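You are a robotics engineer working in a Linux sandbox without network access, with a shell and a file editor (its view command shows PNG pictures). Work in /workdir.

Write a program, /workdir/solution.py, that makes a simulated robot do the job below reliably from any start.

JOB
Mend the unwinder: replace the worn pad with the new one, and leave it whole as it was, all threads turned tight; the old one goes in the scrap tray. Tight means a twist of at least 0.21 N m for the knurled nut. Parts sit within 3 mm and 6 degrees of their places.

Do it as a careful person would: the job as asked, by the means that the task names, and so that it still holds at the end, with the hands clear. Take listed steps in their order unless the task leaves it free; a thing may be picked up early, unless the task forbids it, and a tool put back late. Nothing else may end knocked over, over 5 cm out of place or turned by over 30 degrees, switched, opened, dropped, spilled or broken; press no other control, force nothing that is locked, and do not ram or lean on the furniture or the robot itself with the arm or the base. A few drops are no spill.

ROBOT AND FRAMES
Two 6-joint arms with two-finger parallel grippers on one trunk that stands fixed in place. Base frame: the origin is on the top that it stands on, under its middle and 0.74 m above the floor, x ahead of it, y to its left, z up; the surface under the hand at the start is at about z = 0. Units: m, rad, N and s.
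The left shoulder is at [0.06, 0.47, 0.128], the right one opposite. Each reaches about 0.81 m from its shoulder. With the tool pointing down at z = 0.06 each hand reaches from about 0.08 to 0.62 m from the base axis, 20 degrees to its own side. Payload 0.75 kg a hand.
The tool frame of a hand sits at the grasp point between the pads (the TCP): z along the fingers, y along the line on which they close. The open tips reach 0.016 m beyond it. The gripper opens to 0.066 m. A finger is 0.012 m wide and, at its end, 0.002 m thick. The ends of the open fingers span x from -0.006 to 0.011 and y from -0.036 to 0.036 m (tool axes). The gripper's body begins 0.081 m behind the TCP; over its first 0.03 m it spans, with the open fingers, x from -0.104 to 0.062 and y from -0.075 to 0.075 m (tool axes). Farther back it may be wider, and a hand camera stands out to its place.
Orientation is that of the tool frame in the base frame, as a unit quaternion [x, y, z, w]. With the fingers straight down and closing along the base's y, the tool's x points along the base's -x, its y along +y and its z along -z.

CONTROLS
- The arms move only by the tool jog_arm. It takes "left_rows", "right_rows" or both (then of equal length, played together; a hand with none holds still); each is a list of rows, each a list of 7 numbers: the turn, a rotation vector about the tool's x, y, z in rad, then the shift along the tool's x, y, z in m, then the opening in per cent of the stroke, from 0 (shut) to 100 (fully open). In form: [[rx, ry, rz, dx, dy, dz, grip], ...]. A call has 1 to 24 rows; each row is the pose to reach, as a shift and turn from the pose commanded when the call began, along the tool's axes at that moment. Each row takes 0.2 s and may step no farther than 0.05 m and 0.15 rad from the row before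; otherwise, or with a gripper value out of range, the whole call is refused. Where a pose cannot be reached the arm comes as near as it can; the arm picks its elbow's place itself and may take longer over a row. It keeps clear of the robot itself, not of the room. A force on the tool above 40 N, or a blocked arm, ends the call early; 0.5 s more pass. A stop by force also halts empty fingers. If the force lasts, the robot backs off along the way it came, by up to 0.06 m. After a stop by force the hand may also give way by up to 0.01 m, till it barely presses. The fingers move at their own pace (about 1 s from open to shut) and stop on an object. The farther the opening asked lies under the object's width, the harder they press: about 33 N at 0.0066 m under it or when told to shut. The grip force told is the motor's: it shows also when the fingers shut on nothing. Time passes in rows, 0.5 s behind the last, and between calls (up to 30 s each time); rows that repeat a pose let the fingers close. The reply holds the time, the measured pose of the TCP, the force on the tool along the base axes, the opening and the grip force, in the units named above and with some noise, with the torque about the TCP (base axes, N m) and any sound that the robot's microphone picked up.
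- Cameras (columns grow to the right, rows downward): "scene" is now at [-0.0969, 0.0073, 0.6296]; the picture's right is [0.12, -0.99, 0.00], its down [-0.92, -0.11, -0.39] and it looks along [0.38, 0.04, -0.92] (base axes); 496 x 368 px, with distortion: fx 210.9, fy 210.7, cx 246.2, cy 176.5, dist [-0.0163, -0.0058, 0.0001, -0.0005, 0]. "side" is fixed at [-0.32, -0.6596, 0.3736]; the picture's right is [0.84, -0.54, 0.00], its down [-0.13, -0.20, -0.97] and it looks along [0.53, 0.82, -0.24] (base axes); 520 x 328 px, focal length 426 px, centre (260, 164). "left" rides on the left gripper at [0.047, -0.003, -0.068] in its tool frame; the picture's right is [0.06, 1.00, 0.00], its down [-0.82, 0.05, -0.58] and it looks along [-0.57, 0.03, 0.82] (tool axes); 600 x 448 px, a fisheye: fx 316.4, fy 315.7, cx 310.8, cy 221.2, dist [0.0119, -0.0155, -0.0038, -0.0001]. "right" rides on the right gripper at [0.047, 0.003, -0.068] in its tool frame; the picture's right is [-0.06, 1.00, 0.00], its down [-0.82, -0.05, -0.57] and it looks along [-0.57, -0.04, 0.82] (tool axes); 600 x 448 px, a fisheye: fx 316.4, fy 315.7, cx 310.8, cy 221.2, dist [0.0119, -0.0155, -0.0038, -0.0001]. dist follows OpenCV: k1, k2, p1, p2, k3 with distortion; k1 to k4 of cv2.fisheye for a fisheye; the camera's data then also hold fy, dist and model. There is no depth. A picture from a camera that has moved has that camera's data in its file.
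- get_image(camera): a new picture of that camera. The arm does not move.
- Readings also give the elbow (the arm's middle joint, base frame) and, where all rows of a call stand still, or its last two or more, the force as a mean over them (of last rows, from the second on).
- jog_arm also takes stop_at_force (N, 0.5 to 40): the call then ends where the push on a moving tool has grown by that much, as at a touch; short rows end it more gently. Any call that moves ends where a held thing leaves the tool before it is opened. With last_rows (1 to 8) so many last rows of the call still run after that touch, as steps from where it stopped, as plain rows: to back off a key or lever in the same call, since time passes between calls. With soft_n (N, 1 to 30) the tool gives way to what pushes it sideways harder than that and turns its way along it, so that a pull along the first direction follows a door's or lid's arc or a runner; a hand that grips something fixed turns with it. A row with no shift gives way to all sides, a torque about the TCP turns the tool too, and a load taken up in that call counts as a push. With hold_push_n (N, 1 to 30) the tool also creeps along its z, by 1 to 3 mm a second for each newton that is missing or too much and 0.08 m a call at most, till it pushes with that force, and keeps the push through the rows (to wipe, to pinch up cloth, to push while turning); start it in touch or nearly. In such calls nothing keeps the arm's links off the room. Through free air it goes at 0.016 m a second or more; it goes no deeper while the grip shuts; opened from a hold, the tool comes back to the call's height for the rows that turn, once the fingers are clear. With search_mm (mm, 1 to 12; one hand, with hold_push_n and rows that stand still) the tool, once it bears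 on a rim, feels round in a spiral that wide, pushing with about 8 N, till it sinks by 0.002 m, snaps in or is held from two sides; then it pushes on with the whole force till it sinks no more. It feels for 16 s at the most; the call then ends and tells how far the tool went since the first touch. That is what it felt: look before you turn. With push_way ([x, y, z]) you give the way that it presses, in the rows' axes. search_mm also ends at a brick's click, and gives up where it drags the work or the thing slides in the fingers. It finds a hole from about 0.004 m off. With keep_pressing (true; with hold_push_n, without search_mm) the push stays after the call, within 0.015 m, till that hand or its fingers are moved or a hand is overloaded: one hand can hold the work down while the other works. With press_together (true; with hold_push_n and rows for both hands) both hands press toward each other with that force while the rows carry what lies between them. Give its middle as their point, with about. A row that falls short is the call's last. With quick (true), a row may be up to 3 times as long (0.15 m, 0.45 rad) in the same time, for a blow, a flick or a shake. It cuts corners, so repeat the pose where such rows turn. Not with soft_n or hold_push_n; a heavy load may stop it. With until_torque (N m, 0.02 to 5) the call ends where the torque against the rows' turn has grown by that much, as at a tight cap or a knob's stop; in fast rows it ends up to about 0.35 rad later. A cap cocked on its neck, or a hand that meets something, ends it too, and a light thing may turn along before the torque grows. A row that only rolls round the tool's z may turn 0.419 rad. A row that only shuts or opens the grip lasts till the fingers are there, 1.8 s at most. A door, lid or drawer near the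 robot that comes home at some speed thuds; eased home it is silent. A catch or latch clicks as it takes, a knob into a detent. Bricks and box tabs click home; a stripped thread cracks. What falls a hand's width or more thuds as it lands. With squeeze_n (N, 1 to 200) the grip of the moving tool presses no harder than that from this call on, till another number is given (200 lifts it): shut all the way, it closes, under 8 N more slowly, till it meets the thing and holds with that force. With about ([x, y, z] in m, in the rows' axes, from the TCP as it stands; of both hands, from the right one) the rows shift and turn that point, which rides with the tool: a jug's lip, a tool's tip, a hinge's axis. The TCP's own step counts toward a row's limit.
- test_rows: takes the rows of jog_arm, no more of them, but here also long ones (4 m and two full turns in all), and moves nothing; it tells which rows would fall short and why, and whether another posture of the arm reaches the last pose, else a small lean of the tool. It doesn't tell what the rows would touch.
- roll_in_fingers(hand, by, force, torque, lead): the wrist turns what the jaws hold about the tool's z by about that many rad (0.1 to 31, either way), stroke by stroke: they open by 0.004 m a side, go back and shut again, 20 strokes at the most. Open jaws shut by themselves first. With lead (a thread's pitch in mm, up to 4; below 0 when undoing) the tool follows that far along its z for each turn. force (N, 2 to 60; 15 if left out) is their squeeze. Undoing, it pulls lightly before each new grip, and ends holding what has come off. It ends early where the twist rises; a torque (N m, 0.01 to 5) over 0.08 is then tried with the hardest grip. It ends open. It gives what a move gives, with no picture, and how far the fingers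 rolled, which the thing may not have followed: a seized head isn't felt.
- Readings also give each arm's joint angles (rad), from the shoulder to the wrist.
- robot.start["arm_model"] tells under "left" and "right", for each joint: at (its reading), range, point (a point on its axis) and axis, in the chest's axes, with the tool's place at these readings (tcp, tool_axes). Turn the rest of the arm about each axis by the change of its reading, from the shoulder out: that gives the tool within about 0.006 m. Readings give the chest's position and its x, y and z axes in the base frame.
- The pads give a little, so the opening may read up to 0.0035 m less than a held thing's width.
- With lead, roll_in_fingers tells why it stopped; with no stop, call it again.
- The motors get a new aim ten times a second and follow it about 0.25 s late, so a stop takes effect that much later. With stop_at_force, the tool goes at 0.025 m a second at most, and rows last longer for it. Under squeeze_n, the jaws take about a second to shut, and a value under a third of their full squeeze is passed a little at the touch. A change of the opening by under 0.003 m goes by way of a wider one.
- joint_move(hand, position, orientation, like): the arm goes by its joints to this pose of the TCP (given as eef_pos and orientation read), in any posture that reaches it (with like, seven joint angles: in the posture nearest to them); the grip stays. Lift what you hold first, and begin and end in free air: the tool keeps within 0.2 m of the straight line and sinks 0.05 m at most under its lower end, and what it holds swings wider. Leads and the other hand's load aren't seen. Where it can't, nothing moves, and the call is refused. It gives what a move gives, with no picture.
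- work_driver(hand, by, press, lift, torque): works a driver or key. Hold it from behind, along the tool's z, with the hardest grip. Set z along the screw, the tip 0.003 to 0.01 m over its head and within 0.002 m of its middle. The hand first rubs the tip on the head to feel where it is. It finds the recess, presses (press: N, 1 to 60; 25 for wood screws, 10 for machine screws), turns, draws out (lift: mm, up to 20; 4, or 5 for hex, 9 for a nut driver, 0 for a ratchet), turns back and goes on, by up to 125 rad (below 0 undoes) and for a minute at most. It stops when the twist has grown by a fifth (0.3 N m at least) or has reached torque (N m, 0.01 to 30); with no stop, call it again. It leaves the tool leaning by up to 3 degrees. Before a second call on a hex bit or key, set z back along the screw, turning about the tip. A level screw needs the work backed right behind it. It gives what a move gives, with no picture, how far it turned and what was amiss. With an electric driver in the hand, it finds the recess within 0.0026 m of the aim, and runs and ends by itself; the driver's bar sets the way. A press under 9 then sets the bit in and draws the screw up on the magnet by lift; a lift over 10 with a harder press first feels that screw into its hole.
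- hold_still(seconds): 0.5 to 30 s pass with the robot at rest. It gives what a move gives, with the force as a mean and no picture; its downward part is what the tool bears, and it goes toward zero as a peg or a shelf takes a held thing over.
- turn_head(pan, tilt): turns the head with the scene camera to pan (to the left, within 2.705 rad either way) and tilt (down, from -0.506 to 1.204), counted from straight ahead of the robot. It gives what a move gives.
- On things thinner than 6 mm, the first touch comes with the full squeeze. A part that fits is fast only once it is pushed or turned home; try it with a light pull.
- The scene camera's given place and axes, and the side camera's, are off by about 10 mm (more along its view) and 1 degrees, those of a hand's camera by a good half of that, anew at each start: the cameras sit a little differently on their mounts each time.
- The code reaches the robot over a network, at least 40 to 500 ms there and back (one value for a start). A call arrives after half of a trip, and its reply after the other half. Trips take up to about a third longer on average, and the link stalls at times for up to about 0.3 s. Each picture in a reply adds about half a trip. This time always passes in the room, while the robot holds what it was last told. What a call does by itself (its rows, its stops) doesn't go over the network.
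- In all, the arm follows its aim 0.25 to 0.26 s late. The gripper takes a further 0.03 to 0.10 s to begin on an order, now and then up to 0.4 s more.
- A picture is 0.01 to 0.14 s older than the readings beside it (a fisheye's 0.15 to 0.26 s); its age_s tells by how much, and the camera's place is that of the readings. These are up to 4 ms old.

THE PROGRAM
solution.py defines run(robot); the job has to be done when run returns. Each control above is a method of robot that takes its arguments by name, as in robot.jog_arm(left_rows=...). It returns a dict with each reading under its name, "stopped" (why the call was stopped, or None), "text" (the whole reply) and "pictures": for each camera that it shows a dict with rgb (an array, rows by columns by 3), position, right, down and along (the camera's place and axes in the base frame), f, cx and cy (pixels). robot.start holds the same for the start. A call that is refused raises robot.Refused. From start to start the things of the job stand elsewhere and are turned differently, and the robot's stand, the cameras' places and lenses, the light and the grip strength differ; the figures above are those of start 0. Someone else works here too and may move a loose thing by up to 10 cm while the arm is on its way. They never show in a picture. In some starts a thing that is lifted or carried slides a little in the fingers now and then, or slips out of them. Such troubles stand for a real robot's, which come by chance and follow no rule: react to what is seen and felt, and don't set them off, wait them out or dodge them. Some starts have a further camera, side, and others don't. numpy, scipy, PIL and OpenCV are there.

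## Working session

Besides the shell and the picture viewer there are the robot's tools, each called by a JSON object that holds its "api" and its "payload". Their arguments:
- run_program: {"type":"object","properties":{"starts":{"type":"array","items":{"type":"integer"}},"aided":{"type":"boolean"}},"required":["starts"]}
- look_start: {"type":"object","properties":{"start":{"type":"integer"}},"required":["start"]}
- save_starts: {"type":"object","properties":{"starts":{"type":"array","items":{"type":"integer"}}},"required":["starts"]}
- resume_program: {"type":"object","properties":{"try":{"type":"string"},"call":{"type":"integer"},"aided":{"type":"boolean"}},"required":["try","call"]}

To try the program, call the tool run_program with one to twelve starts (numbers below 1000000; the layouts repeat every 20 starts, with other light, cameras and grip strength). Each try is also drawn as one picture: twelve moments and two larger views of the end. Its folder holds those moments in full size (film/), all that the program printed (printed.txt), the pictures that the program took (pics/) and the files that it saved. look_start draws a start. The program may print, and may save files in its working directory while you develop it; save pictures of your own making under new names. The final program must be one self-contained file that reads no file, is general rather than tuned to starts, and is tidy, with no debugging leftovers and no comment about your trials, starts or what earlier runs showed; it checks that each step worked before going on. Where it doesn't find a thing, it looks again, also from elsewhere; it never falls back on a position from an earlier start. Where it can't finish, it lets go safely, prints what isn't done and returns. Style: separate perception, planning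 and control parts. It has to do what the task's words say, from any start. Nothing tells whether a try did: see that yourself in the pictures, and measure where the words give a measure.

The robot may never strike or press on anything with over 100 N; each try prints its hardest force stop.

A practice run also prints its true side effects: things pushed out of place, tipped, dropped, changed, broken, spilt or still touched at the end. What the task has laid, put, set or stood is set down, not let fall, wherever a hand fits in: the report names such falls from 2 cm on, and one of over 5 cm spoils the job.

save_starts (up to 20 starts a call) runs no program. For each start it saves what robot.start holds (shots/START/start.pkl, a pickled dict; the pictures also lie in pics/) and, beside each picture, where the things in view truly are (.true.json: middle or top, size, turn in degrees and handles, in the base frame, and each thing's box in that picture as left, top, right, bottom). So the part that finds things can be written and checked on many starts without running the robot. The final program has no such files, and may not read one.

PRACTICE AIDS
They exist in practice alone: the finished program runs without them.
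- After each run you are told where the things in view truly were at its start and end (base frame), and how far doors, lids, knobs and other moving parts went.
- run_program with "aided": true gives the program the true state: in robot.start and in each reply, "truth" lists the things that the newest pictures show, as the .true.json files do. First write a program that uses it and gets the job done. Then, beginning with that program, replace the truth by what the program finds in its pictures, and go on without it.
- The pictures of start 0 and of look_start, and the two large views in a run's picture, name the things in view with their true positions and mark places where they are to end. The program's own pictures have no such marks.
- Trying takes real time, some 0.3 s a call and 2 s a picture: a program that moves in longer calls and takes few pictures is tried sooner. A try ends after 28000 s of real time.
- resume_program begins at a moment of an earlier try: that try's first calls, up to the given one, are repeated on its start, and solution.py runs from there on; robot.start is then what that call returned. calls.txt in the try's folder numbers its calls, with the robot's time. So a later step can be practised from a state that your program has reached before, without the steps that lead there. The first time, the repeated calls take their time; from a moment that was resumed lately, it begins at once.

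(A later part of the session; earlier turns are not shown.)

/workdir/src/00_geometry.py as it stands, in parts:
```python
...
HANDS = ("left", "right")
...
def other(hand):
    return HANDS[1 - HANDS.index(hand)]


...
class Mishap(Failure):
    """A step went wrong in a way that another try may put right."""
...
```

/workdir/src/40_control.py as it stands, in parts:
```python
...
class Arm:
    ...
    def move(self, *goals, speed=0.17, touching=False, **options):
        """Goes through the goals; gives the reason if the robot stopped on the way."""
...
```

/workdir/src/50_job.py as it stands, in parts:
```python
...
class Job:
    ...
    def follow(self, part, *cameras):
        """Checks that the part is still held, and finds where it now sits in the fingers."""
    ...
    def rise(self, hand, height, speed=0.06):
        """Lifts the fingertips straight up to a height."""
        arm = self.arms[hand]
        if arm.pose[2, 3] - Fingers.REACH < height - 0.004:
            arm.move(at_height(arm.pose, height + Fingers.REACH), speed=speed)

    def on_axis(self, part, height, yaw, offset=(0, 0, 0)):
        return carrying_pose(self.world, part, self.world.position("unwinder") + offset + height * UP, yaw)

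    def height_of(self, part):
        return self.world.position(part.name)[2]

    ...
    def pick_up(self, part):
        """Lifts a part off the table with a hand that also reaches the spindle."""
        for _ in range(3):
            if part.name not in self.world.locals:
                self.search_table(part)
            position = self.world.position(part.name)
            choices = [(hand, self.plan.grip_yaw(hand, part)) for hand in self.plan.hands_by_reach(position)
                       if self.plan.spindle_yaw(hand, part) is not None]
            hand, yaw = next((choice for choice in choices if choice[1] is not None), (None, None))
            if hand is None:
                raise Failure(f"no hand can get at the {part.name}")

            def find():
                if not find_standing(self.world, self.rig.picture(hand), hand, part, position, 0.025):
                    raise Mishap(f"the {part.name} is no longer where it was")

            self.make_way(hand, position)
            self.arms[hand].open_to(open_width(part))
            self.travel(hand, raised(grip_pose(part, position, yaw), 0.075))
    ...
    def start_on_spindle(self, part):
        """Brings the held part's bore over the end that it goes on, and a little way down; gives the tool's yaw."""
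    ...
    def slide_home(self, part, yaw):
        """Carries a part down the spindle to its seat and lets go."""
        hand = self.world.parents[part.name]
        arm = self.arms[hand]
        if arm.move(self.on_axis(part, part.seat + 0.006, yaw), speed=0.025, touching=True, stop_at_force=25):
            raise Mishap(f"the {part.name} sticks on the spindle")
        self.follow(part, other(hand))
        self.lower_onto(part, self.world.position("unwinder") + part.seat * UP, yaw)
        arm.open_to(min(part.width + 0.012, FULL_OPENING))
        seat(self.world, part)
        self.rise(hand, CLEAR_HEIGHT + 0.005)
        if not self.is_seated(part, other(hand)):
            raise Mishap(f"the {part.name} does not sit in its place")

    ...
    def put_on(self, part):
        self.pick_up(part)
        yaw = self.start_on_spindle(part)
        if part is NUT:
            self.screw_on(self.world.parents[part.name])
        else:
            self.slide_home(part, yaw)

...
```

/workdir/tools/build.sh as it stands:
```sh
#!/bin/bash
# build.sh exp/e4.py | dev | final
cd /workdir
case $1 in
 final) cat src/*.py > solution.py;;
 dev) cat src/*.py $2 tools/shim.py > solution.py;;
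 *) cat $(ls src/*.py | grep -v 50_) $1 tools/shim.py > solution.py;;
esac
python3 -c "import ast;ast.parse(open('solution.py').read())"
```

```bash
cd /workdir && python3 - <<'E'
p='src/50_job.py'; s=open(p).read()
s=s.replace('''        if arm.move(self.on_axis(part, part.seat + 0.006, yaw), speed=0.025, touching=True, stop_at_force=25):
            raise Mishap(f"the {part.name} sticks on the spindle")
        self.follow(part, other(hand))
''','''        drop = self.height_of(part) - part.seat - 0.006
        for height in np.linspace(self.height_of(part), part.seat + 0.006, int(drop / 0.03) + 2)[1:] if drop > 0 else ():
            stopped = arm.move(self.on_axis(part, height, yaw), speed=0.03, touching=True)
            self.follow(part, other(hand))
            if stopped or self.height_of(part) > height + 0.012:
                raise Mishap(f"the {part.name} sticks on the spindle")
''')
s=s.replace('''        self.pick_up(part)
        yaw = self.start_on_spindle(part)
''','''        for _ in range(3):
            try:
                self.pick_up(part)
                break
            except Mishap:
                for hand in HANDS:
                    self.rise(hand, 0.08)
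        yaw = self.start_on_spindle(part)
''')
open(p,'w').write(s)
E
tools/build.sh dev exp/x1.py
```

```text
(no output)
```

{"api": "run_program", "payload": {"starts": [9,2,3,0], "aided": true}}

```text
start 9: the program crashed; ended at 614 s after 370 calls; force stops 0; side effects: none; picture: runs/011_start9/film.png
truly, at the start (base frame, m): new pad middle [0.14, 0.209, 0.005], turned 131.0 degrees; spool platter middle [0.24, 0.05, 0.055], turned -90.0 degrees; sticker roll middle [0.24, 0.05, 0.06], turned -90.0 degrees; top flange middle [0.24, 0.05, 0.089], turned -90.0 degrees; spacer sleeve middle [0.24, 0.05, 0.108], turned -90.0 degrees; knurled nut middle [0.24, 0.05, 0.125], turned -90.0 degrees; pad tray top [0.29, -0.22, 0.004], turned -90.0 degrees; unwinder leaflet middle [0.5, 0.05, 0.133], turned -83.0 degrees; scrap tray middle [0.29, -0.22, 0.013], turned -90.0 degrees
truly, at the end (base frame, m): new pad middle [0.24, 0.05, 0.031], turned 158.0 degrees; spool platter middle [0.24, 0.051, 0.055], turned -93.0 degrees; sticker roll middle [0.392, 0.333, 0.02], turned -45.0 degrees; top flange middle [0.272, 0.335, 0.01], turned -56.0 degrees; spacer sleeve middle [0.281, 0.238, 0.009], turned -85.0 degrees; knurled nut middle [0.314, 0.178, 0.009], turned 85.0 degrees; pad tray top [0.291, -0.219, 0.004], turned -90.0 degrees; scrap tray middle [0.291, -0.219, 0.013], turned -90.0 degrees; unwinder leaflet middle [0.5, 0.05, 0.133], turned -83.0 degrees
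Traceback (most recent call last):
  File "solution.py", line 1568, in run
    try: _run0(robot)
         ~~~~~^^^^^^^
  File "solution.py", line 1487, in run
    job.put_on(part)
    ~~~~~~~~~~^^^^^^
  File "solution.py", line 1469, in put_on
    yaw = self.start_on_spindle(part)
  File "solution.py", line 1557, in g
    trace('==', name, *[getattr(x, 'name', x if isinstance(x, str) else '') for x in a]); return f(self, *a, **k)
                                                                                                 ~^^^^^^^^^^^^^^^
  File "solution.py", line 1366, in start_on_spindle
    arm, yaw = self.arms[hand], self.plan.spindle_yaw(hand, part)
               ~~~~~~~~~^^^^^^
KeyError: None

start 2: the program ran to its end; ended at 852 s after 539 calls; force stops 0; side effects: none; picture: runs/011_start2/film.png
truly, at the start (base frame, m): new pad middle [0.202, 0.152, 0.005], turned -43.0 degrees; spool platter middle [0.24, 0.05, 0.055], turned -90.0 degrees; sticker roll middle [0.24, 0.05, 0.06], turned -90.0 degrees; top flange middle [0.24, 0.05, 0.089], turned -90.0 degrees; spacer sleeve middle [0.24, 0.05, 0.108], turned -90.0 degrees; knurled nut middle [0.24, 0.05, 0.125], turned -90.0 degrees; pad tray top [0.29, -0.22, 0.004], turned -90.0 degrees; scrap tray middle [0.29, -0.22, 0.013], turned -90.0 degrees; unwinder leaflet middle [0.54, 0.121, 0.133], turned -96.0 degrees
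truly, at the end (base frame, m): new pad middle [0.24, 0.049, 0.031], turned -16.0 degrees; spool platter middle [0.24, 0.05, 0.055], turned -103.0 degrees; sticker roll middle [0.24, 0.05, 0.06], turned -88.0 degrees; top flange middle [0.24, 0.049, 0.089], turned -90.0 degrees; spacer sleeve middle [0.24, 0.05, 0.108], turned -90.0 degrees; knurled nut middle [0.24, 0.05, 0.125], turned 15.0 degrees; worn pad middle [0.292, -0.219, 0.009], turned -160.0 degrees; pad tray top [0.293, -0.219, 0.004], turned -90.0 degrees; scrap tray middle [0.293, -0.219, 0.013], turned -90.0 degrees

start 3: the program crashed; ended at 441 s after 280 calls; force stops 0; side effects: unwinder pad is still touched; picture: runs/011_start3/film.png
truly, at the start (base frame, m): new pad middle [0.069, 0.153, 0.005], turned -99.0 degrees; spool platter middle [0.14, -0.05, 0.055], turned -90.0 degrees; sticker roll middle [0.14, -0.05, 0.06], turned -90.0 degrees; top flange middle [0.14, -0.05, 0.089], turned -90.0 degrees; spacer sleeve middle [0.14, -0.05, 0.108], turned -90.0 degrees; knurled nut middle [0.14, -0.05, 0.125], turned -90.0 degrees; pad tray top [0.19, -0.32, 0.004], turned -90.0 degrees; scrap tray middle [0.19, -0.32, 0.013], turned -90.0 degrees
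truly, at the end (base frame, m): new pad middle [0.148, -0.052, 0.146], turned -49.0 degrees; spool platter middle [-0.003, -0.176, 0.019], turned -66.0 degrees; sticker roll middle [0.308, -0.234, 0.02], turned -126.0 degrees; top flange middle [0.329, -0.425, 0.01], turned -161.0 degrees; spacer sleeve middle [0.234, -0.201, 0.009], turned -112.0 degrees; knurled nut middle [0.092, -0.221, 0.009], turned 68.0 degrees; worn pad middle [0.19, -0.326, 0.009], turned -165.0 degrees; pad tray top [0.19, -0.32, 0.004], turned -90.0 degrees; scrap tray middle [0.19, -0.32, 0.013], turned -90.0 degrees; unwinder leaflet middle [0.422, 0.051, 0.133], turned -92.0 degrees
Traceback (most recent call last):
  File "solution.py", line 976, in call
    reply = getattr(self.robot, control)(**arguments)
Refused: row 1 steps farther than a row can; nothing moved

The above exception was the direct cause of the following exception:

Traceback (most recent call last):
  File "solution.py", line 1568, in run
    try: _run0(robot)
         ~~~~~^^^^^^^
  File "solution.py", line 1487, in run
    job.put_on(part)
    ~~~~~~~~~~^^^^^^
  File "solution.py", line 1469, in put_on
    yaw = self.start_on_spindle(part)
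  File "solution.py", line 1557, in g
    trace('==', name, *[getattr(x, 'name', x if isinstance(x, str) else '') for x in a]); return f(self, *a, **k)
                                                                                                 ~^^^^^^^^^^^^^^^
  File "solution.py", line 1377, in start_on_spindle
    arm.settle(self.on_axis(part, part.entry + 0.006, yaw, offset), self.world.locals[part.name][:3, 3],
    ~~~~~~~~~~^^^^^^^^^^^^^^^^^^^^^^^^^^^^^^^^^^^^^^^^^^^^^^^^^^^^^^^^^^^^^^^^^^^^^^^^^^^^^^^^^^^^^^^^^^
  File "solution.py", line 1062, in settle
    if self._play([self.angles + 0.8 * step], True, False, {}):
       ~~~~~~~~~~^^^^^^^^^^^^^^^^^^^^^^^^^^^^^^^^^^^^^^^^^^^^^
  File "solution.py", line 1079, in _play
    stopped = self._jog([[*turn_vector(step[:3, :3]), *step[:3, 3]] for step in steps], **options)
  File "solution.py", line 1088, in _jog
    return self.rig.call("jog_arm", self.hand, **{f"{self.hand}_rows": rows}, **options)["stopped"]
           ~~~~~~~~~~~~~^^^^^^^^^^^^^^^^^^^^^^^^^^^^^^^^^^^^^^^^^^^^^^^^^^^^^^^^^^^^^^^^
  File "solution.py", line 1526, in _call
    rep = _call0(self, control, moving, **a); _truth(rep)
  File "solution.py", line 978, in call
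    raise Failure(f"the robot refused {control}: {refusal}") from refusal
<run_path>.Failure: the robot refused jog_arm: row 1 steps farther than a row can; nothing moved

start 0: the program crashed; ended at 686 s after 415 calls; force stops 0; side effects: unwinder sleeve is still touched; picture: runs/011_start0/film.png
truly, at the start (base frame, m): new pad middle [0.171, 0.25, 0.005], turned 139.0 degrees; spool platter middle [0.14, 0.05, 0.055], turned -90.0 degrees; sticker roll middle [0.14, 0.05, 0.06], turned -90.0 degrees; top flange middle [0.14, 0.05, 0.089], turned -90.0 degrees; spacer sleeve middle [0.14, 0.05, 0.108], turned -90.0 degrees; knurled nut middle [0.14, 0.05, 0.125], turned -90.0 degrees; pad tray top [0.19, -0.22, 0.004], turned -90.0 degrees; unwinder leaflet middle [0.403, 0.018, 0.133], turned -86.0 degrees; scrap tray middle [0.19, -0.22, 0.013], turned -90.0 degrees
truly, at the end (base frame, m): new pad middle [0.14, 0.049, 0.031], turned 135.0 degrees; spool platter middle [0.14, 0.05, 0.055], turned -89.0 degrees; sticker roll middle [0.141, 0.05, 0.06], turned -93.0 degrees; top flange middle [0.14, 0.05, 0.09], turned -88.0 degrees; spacer sleeve middle [0.14, 0.049, 0.145], turned -89.0 degrees; knurled nut middle [0.051, 0.195, 0.009], turned 43.0 degrees; worn pad middle [0.2, -0.218, 0.009], turned 173.0 degrees; pad tray top [0.191, -0.219, 0.004], turned -90.0 degrees; scrap tray middle [0.191, -0.219, 0.013], turned -90.0 degrees; unwinder leaflet middle [0.403, 0.018, 0.133], turned -86.0 degrees
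Traceback (most recent call last):
  File "solution.py", line 976, in call
    reply = getattr(self.robot, control)(**arguments)
Refused: row 1 steps farther than a row can; nothing moved

The above exception was the direct cause of the following exception:

Traceback (most recent call last):
  File "solution.py", line 1568, in run
    try: _run0(robot)
         ~~~~~^^^^^^^
  File "solution.py", line 1487, in run
    job.put_on(part)
    ~~~~~~~~~~^^^^^^
  File "solution.py", line 1469, in put_on
    yaw = self.start_on_spindle(part)
  File "solution.py", line 1557, in g
    trace('==', name, *[getattr(x, 'name', x if isinstance(x, str) else '') for x in a]); return f(self, *a, **k)
                                                                                                 ~^^^^^^^^^^^^^^^
  File "solution.py", line 1377, in start_on_spindle
    arm.settle(self.on_axis(part, part.entry + 0.006, yaw, offset), self.world.locals[part.name][:3, 3],
    ~~~~~~~~~~^^^^^^^^^^^^^^^^^^^^^^^^^^^^^^^^^^^^^^^^^^^^^^^^^^^^^^^^^^^^^^^^^^^^^^^^^^^^^^^^^^^^^^^^^^
  File "solution.py", line 1062, in settle
    if self._play([self.angles + 0.8 * step], True, False, {}):
       ~~~~~~~~~~^^^^^^^^^^^^^^^^^^^^^^^^^^^^^^^^^^^^^^^^^^^^^
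  File "solution.py", line 1079, in _play
    stopped = self._jog([[*turn_vector(step[:3, :3]), *step[:3, 3]] for step in steps], **options)
  File "solution.py", line 1088, in _jog
    return self.rig.call("jog_arm", self.hand, **{f"{self.hand}_rows": rows}, **options)["stopped"]
           ~~~~~~~~~~~~~^^^^^^^^^^^^^^^^^^^^^^^^^^^^^^^^^^^^^^^^^^^^^^^^^^^^^^^^^^^^^^^^
  File "solution.py", line 1526, in _call
    rep = _call0(self, control, moving, **a); _truth(rep)
  File "solution.py", line 978, in call
    raise Failure(f"the robot refused {control}: {refusal}") from refusal
<run_path>.Failure: the robot refused jog_arm: row 1 steps farther than a row can; nothing moved
```

```bash
cd /workdir; grep -E '^NUT|STOPPED|sound|heard' runs/011_start2/trace.txt | sed "s/'centre': //; s/'//g" | cut -c1-190
```

```text
NUT start est [247.8, 48.9, 124.3] twist 0.012 lead -0.8 Mz -0.06 grip 32.8 {[0.24, 0.05, 0.133], yaw: 64.0, tilt: 0}
NUT first est [248.1, 48.8, 123.7] twist -2.69 lead -10.8 Mz 0.14 grip 32.6 {[0.24, 0.05, 0.132], yaw: -89.0, tilt: 0}
NUT released est [247.6, 48.9, 123.8] twist -2.698 lead -2.8 Mz 0.02 grip 0.0 {[0.24, 0.05, 0.132], yaw: -88.0, tilt: 0}
NUT stroke est [247.6, 48.9, 123.8] twist -2.7 lead -2.8 Mz 0.11 grip 7.9 {[0.24, 0.05, 0.131], yaw: -36.0, tilt: 0}
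NUT rel est [247.6, 48.9, 122.9] twist -2.7 lead -2.8 Mz -0.03 grip 0.0 {[0.24, 0.05, 0.131], yaw: -36.0, tilt: 0}
NUT stroke est [247.6, 48.9, 122.9] twist -2.695 lead -11.0 Mz 0.14 grip 5.4 {[0.24, 0.05, 0.13], yaw: 16.0, tilt: 0}
NUT rel est [247.6, 48.9, 121.8] twist -2.695 lead -11.0 Mz 0.01 grip 0.2 {[0.24, 0.05, 0.13], yaw: 16.0, tilt: 0}
NUT stroke est [247.6, 48.9, 121.8] twist -2.7 lead -11.0 Mz 0.13 grip 5.1 {[0.24, 0.05, 0.129], yaw: 66.0, tilt: 0}
NUT rel est [247.6, 48.9, 120.6] twist -2.7 lead -11.0 Mz -0.02 grip 0.1 {[0.24, 0.05, 0.129], yaw: 66.0, tilt: 0}
NUT stroke est [247.6, 48.9, 120.6] twist -2.705 lead -6.0 Mz 0.13 grip 5.8 {[0.24, 0.05, 0.128], yaw: 123.0, tilt: 0}
NUT rel est [247.6, 48.9, 119.6] twist -2.705 lead -6.0 Mz -0.07 grip 0.1 {[0.24, 0.05, 0.128], yaw: 123.0, tilt: 0}
NUT stroke est [247.6, 48.9, 119.6] twist -2.697 lead -9.0 Mz 0.1 grip 8.3 {[0.24, 0.05, 0.127], yaw: 176.0, tilt: 0}
NUT rel est [247.6, 48.9, 118.6] twist -2.702 lead -4.0 Mz 0.14 grip 0.0 {[0.24, 0.05, 0.127], yaw: 176.0, tilt: 0}
NUT stroke est [247.6, 48.9, 118.6] twist -2.695 lead -9.0 Mz 0.13 grip 7.9 {[0.24, 0.05, 0.126], yaw: -134.0, tilt: 0}
NUT rel est [247.6, 48.9, 117.4] twist -2.7 lead -4.0 Mz 0.11 grip 0.0 {[0.24, 0.05, 0.126], yaw: -134.0, tilt: 0}
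#484 t=785.6  left 15 until_torque=0.12 at [247.2, 49.6, 138.2] yaw -97.6 lean 0.5 open 30.1 F [2.2, -2.3, 1.5] STOPPED stopped in row 9 (left hand): the torque grew by the amount asked; the
NUT stroke est [247.6, 48.9, 117.4] twist -0.541 lead 0.0 Mz -0.18 grip 8.9 {[0.24, 0.05, 0.125], yaw: 42.0, tilt: 0}
NUT rel est [247.7, 48.8, 116.6] twist -0.534 lead -7.0 Mz -0.13 grip 0.0 {[0.24, 0.05, 0.125], yaw: 42.0, tilt: 0}
NUT step est [247.7, 48.8, 116.6] twist 0.988 lead -20.0 Mz 0.33 grip 33.3 {[0.24, 0.05, 0.125], yaw: 41.0, tilt: 0}
NUT step est [247.7, 48.8, 116.6] twist 0.965 lead -22.0 Mz 0.36 grip 32.8 {[0.24, 0.05, 0.125], yaw: 40.0, tilt: 0}
NUT step est [247.7, 48.8, 116.6] twist 0.937 lead -19.0 Mz 0.42 grip 33.0 {[0.24, 0.05, 0.125], yaw: 38.0, tilt: 0}
NUT step est [247.7, 48.8, 116.6] twist 0.922 lead -29.0 Mz 0.41 grip 33.3 {[0.24, 0.05, 0.125], yaw: 37.0, tilt: 0}
NUT step est [247.7, 48.8, 116.6] twist 0.895 lead -27.0 Mz 0.36 grip 32.4 {[0.24, 0.05, 0.125], yaw: 36.0, tilt: 0}
NUT step est [247.7, 48.8, 116.6] twist 0.866 lead -23.0 Mz 0.43 grip 32.7 {[0.24, 0.05, 0.125], yaw: 34.0, tilt: 0}
NUT step est [247.7, 48.8, 116.6] twist 0.85 lead -32.0 Mz 0.48 grip 33.7 {[0.24, 0.05, 0.125], yaw: 33.0, tilt: 0}
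NUT step est [247.7, 48.8, 116.6] twist 0.82 lead -27.0 Mz 0.49 grip 33.0 {[0.24, 0.05, 0.125], yaw: 32.0, tilt: 0}
NUT seen est [247.7, 48.9, 116.6] twist 0.82 lead -27.0 Mz 0.49 grip 33.0 {[0.24, 0.05, 0.125], yaw: 32.0, tilt: 0}
NUT step est [247.7, 48.9, 116.6] twist 0.805 lead -37.0 Mz 0.55 grip 33.0 {[0.24, 0.05, 0.125], yaw: 31.0, tilt: 0}
NUT step est [247.7, 48.9, 116.6] twist 0.775 lead -32.0 Mz 0.52 grip 33.0 {[0.24, 0.05, 0.125], yaw: 29.0, tilt: 0}
NUT step est [247.7, 48.9, 116.6] twist 0.749 lead -31.0 Mz 0.56 grip 33.7 {[0.24, 0.05, 0.125], yaw: 28.0, tilt: 0}
NUT step est [247.7, 48.9, 116.6] twist 0.723 lead -30.0 Mz 0.57 grip 33.0 {[0.24, 0.05, 0.125], yaw: 26.0, tilt: 0}
NUT step est [247.7, 48.9, 116.6] twist 0.705 lead -37.0 Mz 0.62 grip 32.5 {[0.24, 0.05, 0.125], yaw: 25.0, tilt: 0}
NUT step est [247.7, 48.9, 116.6] twist 0.679 lead -36.0 Mz 0.58 grip 32.4 {[0.24, 0.05, 0.125], yaw: 24.0, tilt: 0}
NUT step est [247.7, 48.9, 116.6] twist 0.658 lead -40.0 Mz 0.64 grip 33.2 {[0.24, 0.05, 0.125], yaw: 23.0, tilt: 0}
NUT step est [247.7, 48.9, 116.6] twist 0.621 lead -28.0 Mz 0.38 grip 33.4 {[0.24, 0.05, 0.125], yaw: 22.0, tilt: 0}
NUT seen est [247.7, 48.9, 116.6] twist 0.621 lead -28.0 Mz 0.38 grip 33.4 {[0.24, 0.05, 0.125], yaw: 22.0, tilt: 0}
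NUT step est [247.7, 48.9, 116.6] twist 0.606 lead -38.0 Mz 0.69 grip 33.0 {[0.24, 0.05, 0.125], yaw: 21.0, tilt: 0}
NUT step est [247.7, 48.9, 116.6] twist 0.581 lead -38.0 Mz 0.63 grip 32.9 {[0.24, 0.05, 0.125], yaw: 21.0, tilt: 0}
NUT step est [247.7, 48.9, 116.6] twist 0.552 lead -34.0 Mz 0.64 grip 33.4 {[0.24, 0.05, 0.125], yaw: 21.0, tilt: 0}
NUT step est [247.7, 48.9, 116.6] twist 0.531 lead -38.0 Mz 0.6 grip 33.1 {[0.24, 0.05, 0.125], yaw: 20.0, tilt: 0}
NUT step est [247.7, 48.9, 116.6] twist 0.504 lead -36.0 Mz 0.58 grip 32.8 {[0.24, 0.05, 0.125], yaw: 20.0, tilt: 0}
NUT step est [247.7, 48.9, 116.6] twist 0.478 lead -35.0 Mz 0.53 grip 33.2 {[0.24, 0.05, 0.125], yaw: 19.0, tilt: 0}
NUT step est [247.7, 48.9, 116.6] twist 0.452 lead -34.0 Mz 0.54 grip 33.2 {[0.24, 0.05, 0.125], yaw: 19.0, tilt: 0}
NUT step est [247.7, 48.9, 116.6] twist 0.421 lead -28.0 Mz 0.36 grip 32.8 {[0.24, 0.05, 0.125], yaw: 19.0, tilt: 0}
NUT seen est [247.7, 48.9, 116.6] twist 0.421 lead -28.0 Mz 0.36 grip 32.8 {[0.24, 0.05, 0.125], yaw: 19.0, tilt: 0}
NUT step est [247.7, 48.9, 116.6] twist 0.401 lead -33.0 Mz 0.53 grip 33.4 {[0.24, 0.05, 0.125], yaw: 19.0, tilt: 0}
NUT step est [247.7, 48.9, 116.6] twist 0.372 lead -29.0 Mz 0.47 grip 32.9 {[0.24, 0.05, 0.125], yaw: 19.0, tilt: 0}
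NUT step est [247.7, 48.9, 116.6] twist 0.351 lead -33.0 Mz 0.5 grip 33.2 {[0.24, 0.05, 0.125], yaw: 18.0, tilt: 0}
NUT step est [247.7, 48.9, 116.6] twist 0.321 lead -28.0 Mz 0.46 grip 32.8 {[0.24, 0.05, 0.125], yaw: 18.0, tilt: 0}
NUT step est [247.7, 48.9, 116.6] twist 0.3 lead -32.0 Mz 0.45 grip 32.8 {[0.24, 0.05, 0.125], yaw: 18.0, tilt: 0}
NUT step est [247.7, 48.9, 116.6] twist 0.272 lead -29.0 Mz 0.55 grip 33.1 {[0.24, 0.05, 0.125], yaw: 18.0, tilt: 0}
NUT step est [247.7, 48.9, 116.6] twist 0.258 lead -40.0 Mz 0.59 grip 33.2 {[0.24, 0.05, 0.125], yaw: 17.0, tilt: 0}
NUT step est [247.7, 48.9, 116.6] twist 0.227 lead -34.0 Mz 0.55 grip 32.8 {[0.24, 0.05, 0.125], yaw: 17.0, tilt: 0}
NUT seen est [247.7, 48.9, 116.6] twist 0.227 lead -34.0 Mz 0.55 grip 32.8 {[0.24, 0.05, 0.125], yaw: 17.0, tilt: 0}
NUT step est [247.7, 48.9, 116.6] twist 0.204 lead -36.0 Mz 0.65 grip 33.0 {[0.24, 0.05, 0.125], yaw: 17.0, tilt: 0}
NUT step est [247.7, 48.9, 116.6] twist 0.171 lead -28.0 Mz 0.34 grip 32.9 {[0.24, 0.05, 0.125], yaw: 16.0, tilt: 0}
NUT step est [247.7, 48.9, 116.6] twist 0.152 lead -34.0 Mz 0.34 grip 32.9 {[0.24, 0.05, 0.125], yaw: 16.0, tilt: 0}
NUT step est [247.7, 48.9, 116.6] twist 0.117 lead -24.0 Mz 0.41 grip 32.6 {[0.24, 0.05, 0.125], yaw: 16.0, tilt: 0}
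NUT step est [247.7, 48.9, 116.6] twist 0.094 lead -26.0 Mz 0.4 grip 32.7 {[0.24, 0.05, 0.125], yaw: 16.0, tilt: 0}
NUT step est [247.7, 48.9, 116.6] twist 0.075 lead -32.0 Mz 0.43 grip 33.2 {[0.24, 0.05, 0.125], yaw: 16.0, tilt: 0}
NUT step est [247.7, 48.9, 116.6] twist 0.049 lead -31.0 Mz 0.47 grip 33.4 {[0.24, 0.05, 0.125], yaw: 16.0, tilt: 0}
NUT step est [247.7, 48.9, 116.6] twist 0.03 lead -37.0 Mz 0.61 grip 34.0 {[0.24, 0.05, 0.125], yaw: 16.0, tilt: 0}
NUT seen est [247.7, 48.9, 116.6] twist 0.03 lead -37.0 Mz 0.61 grip 34.0 {[0.24, 0.05, 0.125], yaw: 16.0, tilt: 0}
```

```bash
cd /workdir && for s in 9 3 0; do echo "--- $s"; grep -E '^!!|STOPPED' runs/011_start$s/trace.txt | cut -c1-160; done; echo; awk '/== pick_up roll/,0' runs/011_start9/trace.txt | cut -c1-170 | head -70
```

```text
--- 9
!! Mishap the roll is no longer where it was
!! Mishap the roll is no longer where it was
!! Mishap the roll is no longer where it was
--- 3
!! Mishap the new pad is no longer where it was
!! Failure the robot refused jog_arm: row 1 steps farther than a row can; nothing moved
--- 0
!! Failure the robot refused jog_arm: row 1 steps farther than a row can; nothing moved

== pick_up roll
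#342 t=570.1  left 3 at [242.5, 48.6, 167.6] yaw -66.6 lean 2.9 open 66.1 F [-2.1, 5.2, -3.6]
#343 t=574.1  left 16 at [388.5, 337.5, 118.2] yaw -21.3 lean 1.3 open 66.1 F [4.6, -1.1, -0.7]
#344 picture p112 left
    f239 p112 left roll share 0.98 moved 6.3 0.4 mid [385.1, 335.5, 20.0] tilt [0.0, 0.0] true ([392.0, 333.0, 20.0], 0)
#345 t=576.8  left 7 at [388.4, 333.7, 69.9] yaw -22.9 lean 0.4 open 66.1 F [-0.9, -0.4, -1.5]
#346 picture p113 left
    f240 p113 left roll share 0.96 moved 3.5 0.2 mid [384.6, 334.9, 20.0] tilt [0.0, 0.0] true ([392.0, 333.0, 20.0], 0)
#347 t=578.9  left 4 at [389.5, 331.7, 66.3] yaw -22.5 lean 1.1 open 66.1 F [3.9, -0.8, -0.3]
#348 t=580.5  left 4 at [387.1, 333.3, 66.3] yaw -22.3 lean 0.5 open 66.1 F [-0.8, 1.2, -1.6]
#349 t=582.6  left 7 at [389.7, 333.9, 46.1] yaw -22.4 lean 0.2 open 66.1 F [4.7, -1.3, 0.3]
#350 picture p114 left
!! Mishap the roll is no longer where it was
#351 t=585.5  left 8 at [387.7, 333.8, 95.5] yaw -22.5 lean 0.2 open 66.1 F [0.3, -0.2, -1.2]
== pick_up roll
#352 t=586.8  left 3 at [387.7, 333.8, 95.5] yaw -22.5 lean 0.2 open 66.1 F [1.4, 0.4, -1.3]
#353 t=588.8  left 6 at [388.0, 333.5, 117.2] yaw -22.5 lean 0.4 open 66.1 F [2.0, -0.2, -2.0]
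#354 picture p115 left
    f241 p115 left roll share 0.98 moved 1.5 0.1 mid [384.2, 333.9, 20.0] tilt [0.0, 0.0] true ([392.0, 333.0, 20.0], 0)
#355 t=591.5  left 7 at [389.0, 331.5, 72.0] yaw -22.9 lean 0.5 open 66.1 F [2.4, -1.2, -1.4]
#356 picture p116 left
    f242 p116 left roll share 0.97 moved 3.3 0.1 mid [383.1, 333.9, 20.0] tilt [0.0, 0.0] true ([392.0, 333.0, 20.0], 0)
#357 t=593.7  left 4 at [385.2, 332.4, 66.4] yaw -23.0 lean 0.5 open 66.1 F [-2.5, 2.1, -1.7]
#358 t=595.3  left 4 at [387.4, 331.5, 66.5] yaw -22.4 lean 1.1 open 66.1 F [1.5, -0.7, 0.1]
#359 t=597.5  left 7 at [385.3, 333.3, 44.3] yaw -22.7 lean 0.3 open 66.1 F [-3.7, 1.3, -1.9]
#360 picture p117 left
!! Mishap the roll is no longer where it was
#361 t=600.6  left 8 at [385.8, 332.9, 98.1] yaw -22.8 lean 0.3 open 66.1 F [-1.7, 1.9, -1.3]
== pick_up roll
#362 t=601.9  left 3 at [385.6, 333.0, 98.1] yaw -22.8 lean 0.2 open 66.1 F [-5.2, 1.8, -1.2]
#363 t=603.9  left 6 at [386.3, 331.9, 117.6] yaw -23.1 lean 0.3 open 66.1 F [2.6, -0.7, -1.4]
#364 picture p118 left
    f243 p118 left roll share 0.97 moved 3.5 0.1 mid [382.5, 332.1, 20.0] tilt [0.0, 0.0] true ([392.0, 333.0, 20.0], 0)
#365 t=606.7  left 7 at [387.7, 329.2, 70.9] yaw -23.1 lean 0.1 open 66.1 F [-2.8, 0.6, -2.0]
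#366 picture p119 left
    f244 p119 left roll share 0.97 moved 3.7 0.2 mid [382.6, 332.3, 20.0] tilt [0.0, 0.0] true ([392.0, 333.0, 20.0], 0)
#367 t=608.7  left 4 at [387.1, 330.1, 66.9] yaw -23.1 lean 0.7 open 66.1 F [1.6, -0.2, 0.3]
#368 t=610.9  left 7 at [385.2, 330.5, 44.1] yaw -23.2 lean 0.2 open 66.1 F [3.6, -0.8, -2.4]
#369 picture p120 left
!! Mishap the roll is no longer where it was
#370 t=613.7  left 8 at [384.8, 331.0, 96.4] yaw -23.3 lean 0.1 open 66.1 F [1.3, 0.3, 0.2]
== start_on_spindle roll
```

```bash
cd /workdir && awk '/== start_on_spindle sleeve/,0' runs/011_start0/trace.txt | cut -c1-150 | head -90
```

```text
== start_on_spindle sleeve
#406 t=674.7  left 18 at [138.8, 46.9, 171.3] yaw -79.5 lean 0.9 open 19.5 F [-1.2, 2.3, -2.6]
#407 picture p127 left
    f216 p127 left unwinder++++ share 0.85 moved 5.9 0.4
    f217 p127 left sleeve share 0.92 moved 0.3 0.2 mid [139.9, 48.1, 151.1] tilt [-0.4, -1.0] true ([141.0, 50.0, 152.0], 2)
#408 picture p128 right
    f218 p128 right unwinder++++ share 0.88 moved 0.0 0.0
    f219 p128 right sleeve share 0.59 moved 0.0 0.0 mid [139.8, 48.1, 151.1] tilt [-0.4, -1.0] true ([141.0, 50.0, 152.0], 2)
    f220 p128 right sleeve share 0.59 moved 1.3 2.3 mid [139.8, 48.6, 151.4] tilt [-0.3, 1.3] true ([141.0, 50.0, 152.0], 2)
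    f221 p128 right sleeve share 0.46 moved 0.0 0.0 mid [139.8, 48.1, 150.1] tilt [1.7, -12.2] true ([141.0, 50.0, 152.0], 2)
    f222 p128 right sleeve share 0.60 moved 1.1 0.2 mid [140.2, 48.6, 151.1] tilt [-2.4, 10.3] true ([141.0, 50.0, 152.0], 2)
    f223 p128 right sleeve share 0.25 moved 0.0 0.0 mid [139.8, 48.1, 150.1] tilt [3.8, -22.8] true ([141.0, 50.0, 152.0], 2)
    f224 p128 right sleeve share 0.21 moved 0.0 0.0 mid [139.8, 48.2, 150.1] tilt [-4.6, 21.0] true ([141.0, 50.0, 152.0], 2)
    f225 p128 right sleeve share 0.31 moved 0.0 0.0 mid [139.8, 48.1, 150.1] tilt [5.6, -32.6] true ([141.0, 50.0, 152.0], 2)
    f226 p128 right sleeve share 0.12 moved 0.0 0.0 mid [139.8, 48.2, 150.1] tilt [-6.5, 30.9] true ([141.0, 50.0, 152.0], 2)
    f227 p128 right sleeve share 0.58 moved 7.0 2.2 mid [139.6, 49.0, 151.1] tilt [-0.8, 1.2] true ([141.0, 50.0, 152.0], 2)
    f228 p128 right sleeve share 0.18 moved 0.0 0.0 mid [139.8, 48.2, 144.1] tilt [1.7, -12.2] true ([141.0, 50.0, 152.0], 2)
    f229 p128 right sleeve share 0.27 moved 0.0 0.0 mid [139.8, 48.3, 144.1] tilt [-2.5, 10.2] true ([141.0, 50.0, 152.0], 2)
    f230 p128 right sleeve share 0.22 moved 0.0 0.0 mid [139.9, 48.2, 144.1] tilt [3.8, -22.8] true ([141.0, 50.0, 152.0], 2)
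    f231 p128 right sleeve share 0.13 moved 0.0 0.0 mid [139.8, 48.3, 144.1] tilt [-4.6, 21.0] true ([141.0, 50.0, 152.0], 2)
    f232 p128 right sleeve share 0.12 moved 0.0 0.0 mid [139.9, 48.2, 144.1] tilt [5.6, -32.6] true ([141.0, 50.0, 152.0], 2)
    f233 p128 right sleeve share 0.16 moved 0.0 0.0 mid [139.8, 48.3, 144.1] tilt [-6.5, 30.9] true ([141.0, 50.0, 152.0], 2)
#409 t=679.1  left 11 at [144.3, 40.0, 163.8] yaw -79.0 lean 11.3 open 19.5 F [1.4, -4.7, 1.6]
#410 t=680.7  left 4 at [141.9, 41.9, 158.5] yaw -78.9 lean 11.8 open 19.5 F [-0.1, 0.4, -0.6]
#411 t=682.2  left 4 at [141.8, 42.3, 158.6] yaw -78.8 lean 12.0 open 19.5 F [0.3, 1.8, -1.6]
#412 t=683.8  left 4 at [140.4, 40.6, 158.3] yaw -79.0 lean 11.6 open 19.5 F [1.8, -4.5, 0.8]
#413 picture p129 right
    f234 p129 right unwinder++++ share 0.89 moved 0.0 0.0
    f235 p129 right sleeve share 0.55 moved 0.0 0.0 mid [139.2, 48.0, 143.5] tilt [0.7, -0.1] true ([140.0, 49.0, 145.0], 13)
    f236 p129 right sleeve share 0.58 moved 2.8 1.8 mid [138.9, 48.4, 145.3] tilt [1.2, 1.6] true ([140.0, 49.0, 145.0], 13)
    f237 p129 right sleeve share 0.82 moved 2.0 0.4 mid [139.0, 48.9, 144.5] tilt [2.5, -11.1] true ([140.0, 49.0, 145.0], 13)
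    f238 p129 right sleeve share 0.38 moved 0.0 0.0 mid [139.2, 48.2, 142.5] tilt [-1.5, 11.1] true ([140.0, 49.0, 145.0], 13)
    f239 p129 right sleeve share 0.87 moved 2.2 3.9 mid [139.4, 50.1, 144.5] tilt [4.9, -18.3] true ([140.0, 49.0, 145.0], 13)
    f240 p129 right sleeve share 0.41 moved 0.0 0.0 mid [139.2, 48.2, 142.4] tilt [-3.6, 21.8] true ([140.0, 49.0, 145.0], 13)
    f241 p129 right sleeve share 0.35 moved 0.0 0.0 mid [139.2, 48.0, 142.7] tilt [6.7, -31.9] true ([140.0, 49.0, 145.0], 13)
    f242 p129 right sleeve share 0.45 moved 0.0 0.0 mid [139.2, 48.2, 142.4] tilt [-5.6, 31.7] true ([140.0, 49.0, 145.0], 13)
    f243 p129 right sleeve share 0.66 moved 7.9 1.1 mid [139.2, 49.6, 144.5] tilt [1.3, -1.0] true ([140.0, 49.0, 145.0], 13)
    f244 p129 right sleeve share 0.85 moved 7.5 0.6 mid [139.4, 50.4, 144.2] tilt [3.2, -10.8] true ([140.0, 49.0, 145.0], 13)
    f245 p129 right sleeve share 0.51 moved 7.7 2.4 mid [139.0, 48.9, 144.2] tilt [-1.0, 13.4] true ([140.0, 49.0, 145.0], 13)
    f246 p129 right sleeve share 0.78 moved 7.5 3.7 mid [139.8, 51.5, 144.2] tilt [5.1, -18.5] true ([140.0, 49.0, 145.0], 13)
    f247 p129 right sleeve share 0.39 moved 0.0 0.0 mid [138.9, 49.3, 136.5] tilt [-3.6, 21.8] true ([140.0, 49.0, 145.0], 13)
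    f248 p129 right sleeve share 0.38 moved 0.0 0.0 mid [138.9, 49.2, 136.8] tilt [6.7, -31.9] true ([140.0, 49.0, 145.0], 13)
    f249 p129 right sleeve share 0.42 moved 0.0 0.0 mid [138.9, 49.3, 136.5] tilt [-5.6, 31.7] true ([140.0, 49.0, 145.0], 13)
#414 picture p130 left
    f250 p130 left unwinder++++ share 0.86 moved 0.7 0.3
    f251 p130 left sleeve share 0.93 moved 3.6 8.0 mid [139.1, 47.8, 144.2] tilt [2.2, -11.1] true ([140.0, 49.0, 145.0], 13)
!! Failure the robot refused jog_arm: row 1 steps farther than a row can; nothing moved
```

```bash
cd /workdir && awk '/== pick_up new pad/,0' runs/011_start3/trace.txt | cut -c1-150 | awk '!/share 0\.[0-4]/' | head -120
```

```text
== pick_up new pad
#220 t=353.6  left 3 at [131.6, 99.1, 163.1] yaw -81.8 lean 43.4 open 66.1 F [0.2, 0.1, 0.9]
#221 t=356.2  left 10 at [85.5, 153.8, 95.6] yaw -97.5 lean 31.6 open 66.1 F [1.4, -1.8, -1.1]
#222 picture p65 left
    f83 p65 left new pad share 0.58 moved 0.0 0.0 mid [84.0, 144.0, 5.0] tilt [0.0, 0.0] true ([69.0, 153.0, 5.0], 0)
== search_table new pad
#223 t=359.7  left 12 at [77.2, 238.9, 170.9] yaw -85.8 lean 6.4 open 66.1 F [0.6, 0.8, 0.4]
#224 picture p66 left
    f84 p66 left new pad share 0.73 moved 3.0 0.3 mid [38.0, 152.6, 5.0] tilt [0.0, 0.0] true ([69.0, 153.0, 5.0], 0)
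#225 t=361.3  left 3 at [78.2, 239.1, 171.5] yaw -85.7 lean 6.4 open 66.1 F [-1.5, 2.3, 0.0]
#226 t=364.6  left 13 at [39.9, 159.3, 91.5] yaw -105.2 lean 30.5 open 66.1 F [1.8, -1.4, -2.1]
#227 picture p67 left
    f85 p67 left new pad share 0.64 moved 5.4 0.4 mid [80.8, 145.5, 5.0] tilt [0.0, 0.0] true ([69.0, 153.0, 5.0], 0)
#228 t=366.2  left 3 at [41.5, 159.6, 89.5] yaw -105.2 lean 30.2 open 66.1 F [1.4, -1.8, -2.3]
#229 t=368.3  left 7 at [79.6, 150.6, 95.4] yaw -97.6 lean 31.5 open 66.1 F [1.0, -1.5, -3.1]
#230 picture p68 left
    f86 p68 left new pad share 0.68 moved 2.0 0.1 mid [82.9, 146.6, 5.0] tilt [0.0, 0.0] true ([69.0, 153.0, 5.0], 0)
#231 t=370.7  left 7 at [82.2, 148.7, 42.7] yaw -97.2 lean 32.1 open 66.1 F [-0.2, -2.8, 0.2]
#232 picture p69 left
!! Mishap the new pad is no longer where it was
#233 t=373.2  left 8 at [82.4, 149.9, 95.8] yaw -97.3 lean 32.1 open 66.1 F [-0.1, 0.0, -1.6]
== pick_up new pad
#234 t=374.5  left 3 at [82.5, 150.0, 95.8] yaw -97.4 lean 32.0 open 66.1 F [0.7, 0.4, -1.3]
#235 t=376.3  left 6 at [83.1, 153.6, 90.5] yaw -97.4 lean 30.7 open 66.1 F [0.8, 1.0, -3.1]
#236 picture p70 left
    f87 p70 left new pad share 1.00 moved 4.4 0.4 mid [15.4, 202.7, 5.0] tilt [0.0, 0.0] true ([0.0, 210.0, 5.0], 0)
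#237 t=377.9  left 3 at [83.7, 151.1, 92.6] yaw -97.3 lean 31.2 open 66.1 F [0.9, 0.6, -3.0]
#238 t=380.1  left 8 at [17.5, 206.4, 96.1] yaw -111.1 lean 31.8 open 66.1 F [-1.0, 0.4, 2.0]
#239 picture p71 left
    f88 p71 left new pad share 0.61 moved 2.1 0.4 mid [9.9, 202.4, 5.0] tilt [0.0, 0.0] true ([0.0, 210.0, 5.0], 0)
#240 t=382.5  left 7 at [11.1, 207.0, 38.9] yaw -112.0 lean 31.3 open 66.1 F [-2.5, -0.2, -1.9]
#241 picture p72 left
    f89 p72 left new pad share 0.68 moved 2.6 0.4 mid [18.4, 200.1, 5.0] tilt [0.0, 0.0] true ([0.0, 210.0, 5.0], 0)
#242 t=384.5  left 4 at [22.2, 205.7, 33.9] yaw -111.6 lean 31.3 open 66.1 F [1.7, -0.2, -2.0]
#243 t=385.9  left 4 at [18.9, 205.8, 35.0] yaw -112.4 lean 31.7 open 66.1 F [-1.7, -0.6, -2.3]
#244 t=387.4  left 4 at [20.2, 204.9, 35.0] yaw -111.8 lean 31.7 open 66.1 F [2.5, -1.6, -2.1]
#245 t=389.2  left 6 at [16.3, 205.4, 23.2] yaw -113.0 lean 31.7 open 66.1 F [-0.6, -3.4, -3.8]
#246 picture p73 left
    f90 p73 left new pad share 0.63 moved 0.6 0.8 mid [20.0, 200.9, 5.0] tilt [0.0, 0.0] true ([0.0, 210.0, 5.0], 0)
#247 t=391.1  left 4 at [19.3, 206.2, 21.8] yaw -111.3 lean 31.8 open 66.1 F [-1.5, 0.7, -0.7]
#248 t=392.5  left 4 at [21.7, 204.3, 23.2] yaw -110.9 lean 32.2 open 66.1 F [-0.2, -4.6, -1.3]
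#249 t=393.9  left 4 at [18.8, 205.4, 21.3] yaw -112.0 lean 31.8 open 66.1 F [1.1, -3.7, -0.1]
#250 t=395.4  left 4 at [21.0, 204.6, 21.4] yaw -111.9 lean 31.8 open 66.1 F [-0.5, -4.6, -0.7]
#251 t=396.8  left 4 at [21.4, 206.5, 20.2] yaw -111.9 lean 31.1 open 66.1 F [0.1, -0.8, -0.4]
#252 t=398.2  left 4 at [20.5, 204.4, 21.5] yaw -111.9 lean 31.8 open 66.1 F [-0.1, -0.1, 2.1]
#253 t=399.8  left 3 at [20.9, 204.4, 21.5] yaw -111.9 lean 31.6 open 51.8 F [1.0, 3.3, 0.0]
#254 t=401.9  left 7 at [21.9, 205.7, 46.7] yaw -112.0 lean 31.5 open 51.8 F [0.5, 1.8, -0.2]
#255 picture p74 left
    f91 p74 left new pad share 0.83 moved 1.0 0.7 mid [21.3, 202.9, 29.6] tilt [-1.1, -0.0] true ([4.0, 210.0, 30.0], 1)
== start_on_spindle new pad
#256 t=406.8  right 20 at [117.8, -206.0, 156.2] yaw 78.0 lean 42.0 open 66.0 F [2.5, 3.6, 0.9]
#257 t=410.8  left 17 at [149.0, -52.8, 167.0] yaw -80.2 lean 30.9 open 51.8 F [0.8, -3.8, 0.3]
#258 picture p75 left
    f93 p75 left new pad share 0.74 moved 0.1 0.0 mid [149.6, -55.3, 149.8] tilt [0.4, -1.0] true ([135.0, -53.0, 156.0], 2)
#259 picture p76 right
    f94 p76 right unwinder share 0.78 moved 2.1 0.4
    f95 p76 right new pad share 0.72 moved 8.1 1.6 mid [145.5, -57.4, 156.5] tilt [-0.7, -0.2] true ([135.0, -53.0, 156.0], 2)
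#260 t=413.1  left 5 at [147.3, -49.5, 158.9] yaw -80.5 lean 31.3 open 51.8 F [-0.5, 4.9, -3.4]
#261 t=414.5  left 4 at [150.6, -52.7, 159.5] yaw -79.9 lean 32.7 open 51.8 F [1.0, -4.2, 0.3]
#262 t=415.9  left 4 at [149.8, -49.7, 157.6] yaw -79.6 lean 31.7 open 51.8 F [1.1, -0.2, -0.8]
#263 t=417.4  left 4 at [150.1, -51.6, 158.8] yaw -79.8 lean 32.3 open 51.8 F [0.3, -2.5, -0.9]
#264 picture p77 right
    f96 p77 right unwinder share 0.80 moved 0.1 0.1
    f97 p77 right new pad share 0.67 moved 0.7 0.4 mid [150.0, -54.4, 142.3] tilt [-0.7, 0.4] true ([139.0, -50.0, 142.0], 2)
#265 picture p78 left
    f99 p78 left new pad share 0.80 moved 0.2 0.6 mid [150.0, -54.6, 142.2] tilt [-0.2, 0.4] true ([139.0, -50.0, 142.0], 2)
#266 t=419.4  left 4 at [150.2, -51.8, 159.2] yaw -79.6 lean 32.4 open 51.8 F [-0.7, 2.8, -1.7]
#267 t=420.8  left 4 at [150.3, -52.1, 159.0] yaw -79.7 lean 32.6 open 51.8 F [0.0, -0.3, 0.6]
#268 t=422.2  left 4 at [150.3, -52.1, 159.0] yaw -79.7 lean 32.6 open 51.8 F [0.0, -0.6, 0.3]
#269 t=423.6  left 4 at [150.3, -52.1, 159.0] yaw -79.7 lean 32.6 open 51.8 F [-0.5, 1.2, -1.6]
#270 t=425.0  left 4 at [150.3, -52.1, 159.0] yaw -79.7 lean 32.6 open 51.8 F [-0.2, -1.1, -1.1]
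#271 t=426.4  left 4 at [150.3, -52.1, 159.0] yaw -79.7 lean 32.6 open 51.8 F [-1.3, 0.4, -1.4]
#272 t=428.5  left 7 at [149.4, -54.5, 152.1] yaw -80.2 lean 33.1 open 51.2 F [-0.9, 2.3, 0.9]
#273 picture p79 right
    f100 p79 right unwinder share 0.80 moved 1.2 0.1
    f101 p79 right new pad share 0.55 moved 0.0 0.0 mid [150.0, -57.6, 135.1] tilt [-0.3, 1.2] true ([138.0, -53.0, 134.0], 3)
    f102 p79 right new pad share 0.61 moved 1.7 2.4 mid [148.5, -58.2, 135.0] tilt [-1.3, -1.0] true ([138.0, -53.0, 134.0], 3)
    f103 p79 right new pad share 0.53 moved 1.8 6.8 mid [148.3, -56.8, 135.4] tilt [-0.4, -3.6] true ([138.0, -53.0, 134.0], 3)
    f106 p79 right new pad share 0.69 moved 2.2 7.4 mid [149.3, -57.5, 133.0] tilt [3.2, 21.9] true ([138.0, -53.0, 134.0], 3)
    f109 p79 right new pad share 0.59 moved 6.8 1.9 mid [148.0, -60.5, 135.4] tilt [-1.2, -0.5] true ([138.0, -53.0, 134.0], 3)
    f110 p79 right new pad share 0.56 moved 6.6 8.4 mid [147.7, -60.3, 135.7] tilt [-0.7, -2.1] true ([138.0, -53.0, 134.0], 3)
    f113 p79 right new pad share 0.60 moved 5.9 7.1 mid [149.2, -59.8, 133.4] tilt [2.8, 21.5] true ([138.0, -53.0, 134.0], 3)
#274 t=434.2  left 21 at [148.4, -58.4, 160.9] yaw -80.4 lean 14.3 open 51.2 F [-0.3, 12.9, -3.2]
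#275 t=435.7  left 4 at [148.6, -58.4, 161.0] yaw -80.7 lean 13.2 open 51.2 F [-2.1, 10.5, -4.4]
#276 t=437.1  left 4 at [149.0, -58.2, 161.6] yaw -80.5 lean 13.2 open 51.2 F [-1.0, 12.9, -3.8]
#277 t=438.5  left 4 at [149.5, -58.5, 158.8] yaw -80.4 lean 13.4 open 51.2 F [0.9, 7.5, -3.1]
#278 picture p80 right
    f116 p80 right unwinder share 0.73 moved 0.1 0.0
    f121 p80 right new pad share 0.62 moved 9.5 5.0 mid [157.6, -56.0, 145.9] tilt [-0.7, -23.4] true ([148.0, -51.0, 146.0], 25)
    f128 p80 right new pad share 0.66 moved 13.5 6.1 mid [157.7, -56.6, 146.2] tilt [-1.9, -23.2] true ([148.0, -51.0, 146.0], 25)
#279 picture p81 left
    f133 p81 left new pad share 0.83 moved 5.0 2.0 mid [157.6, -56.4, 146.6] tilt [-3.7, -23.5] true ([148.0, -52.0, 146.0], 25)
!! Failure the robot refused jog_arm: row 1 steps farther than a row can; nothing moved
```

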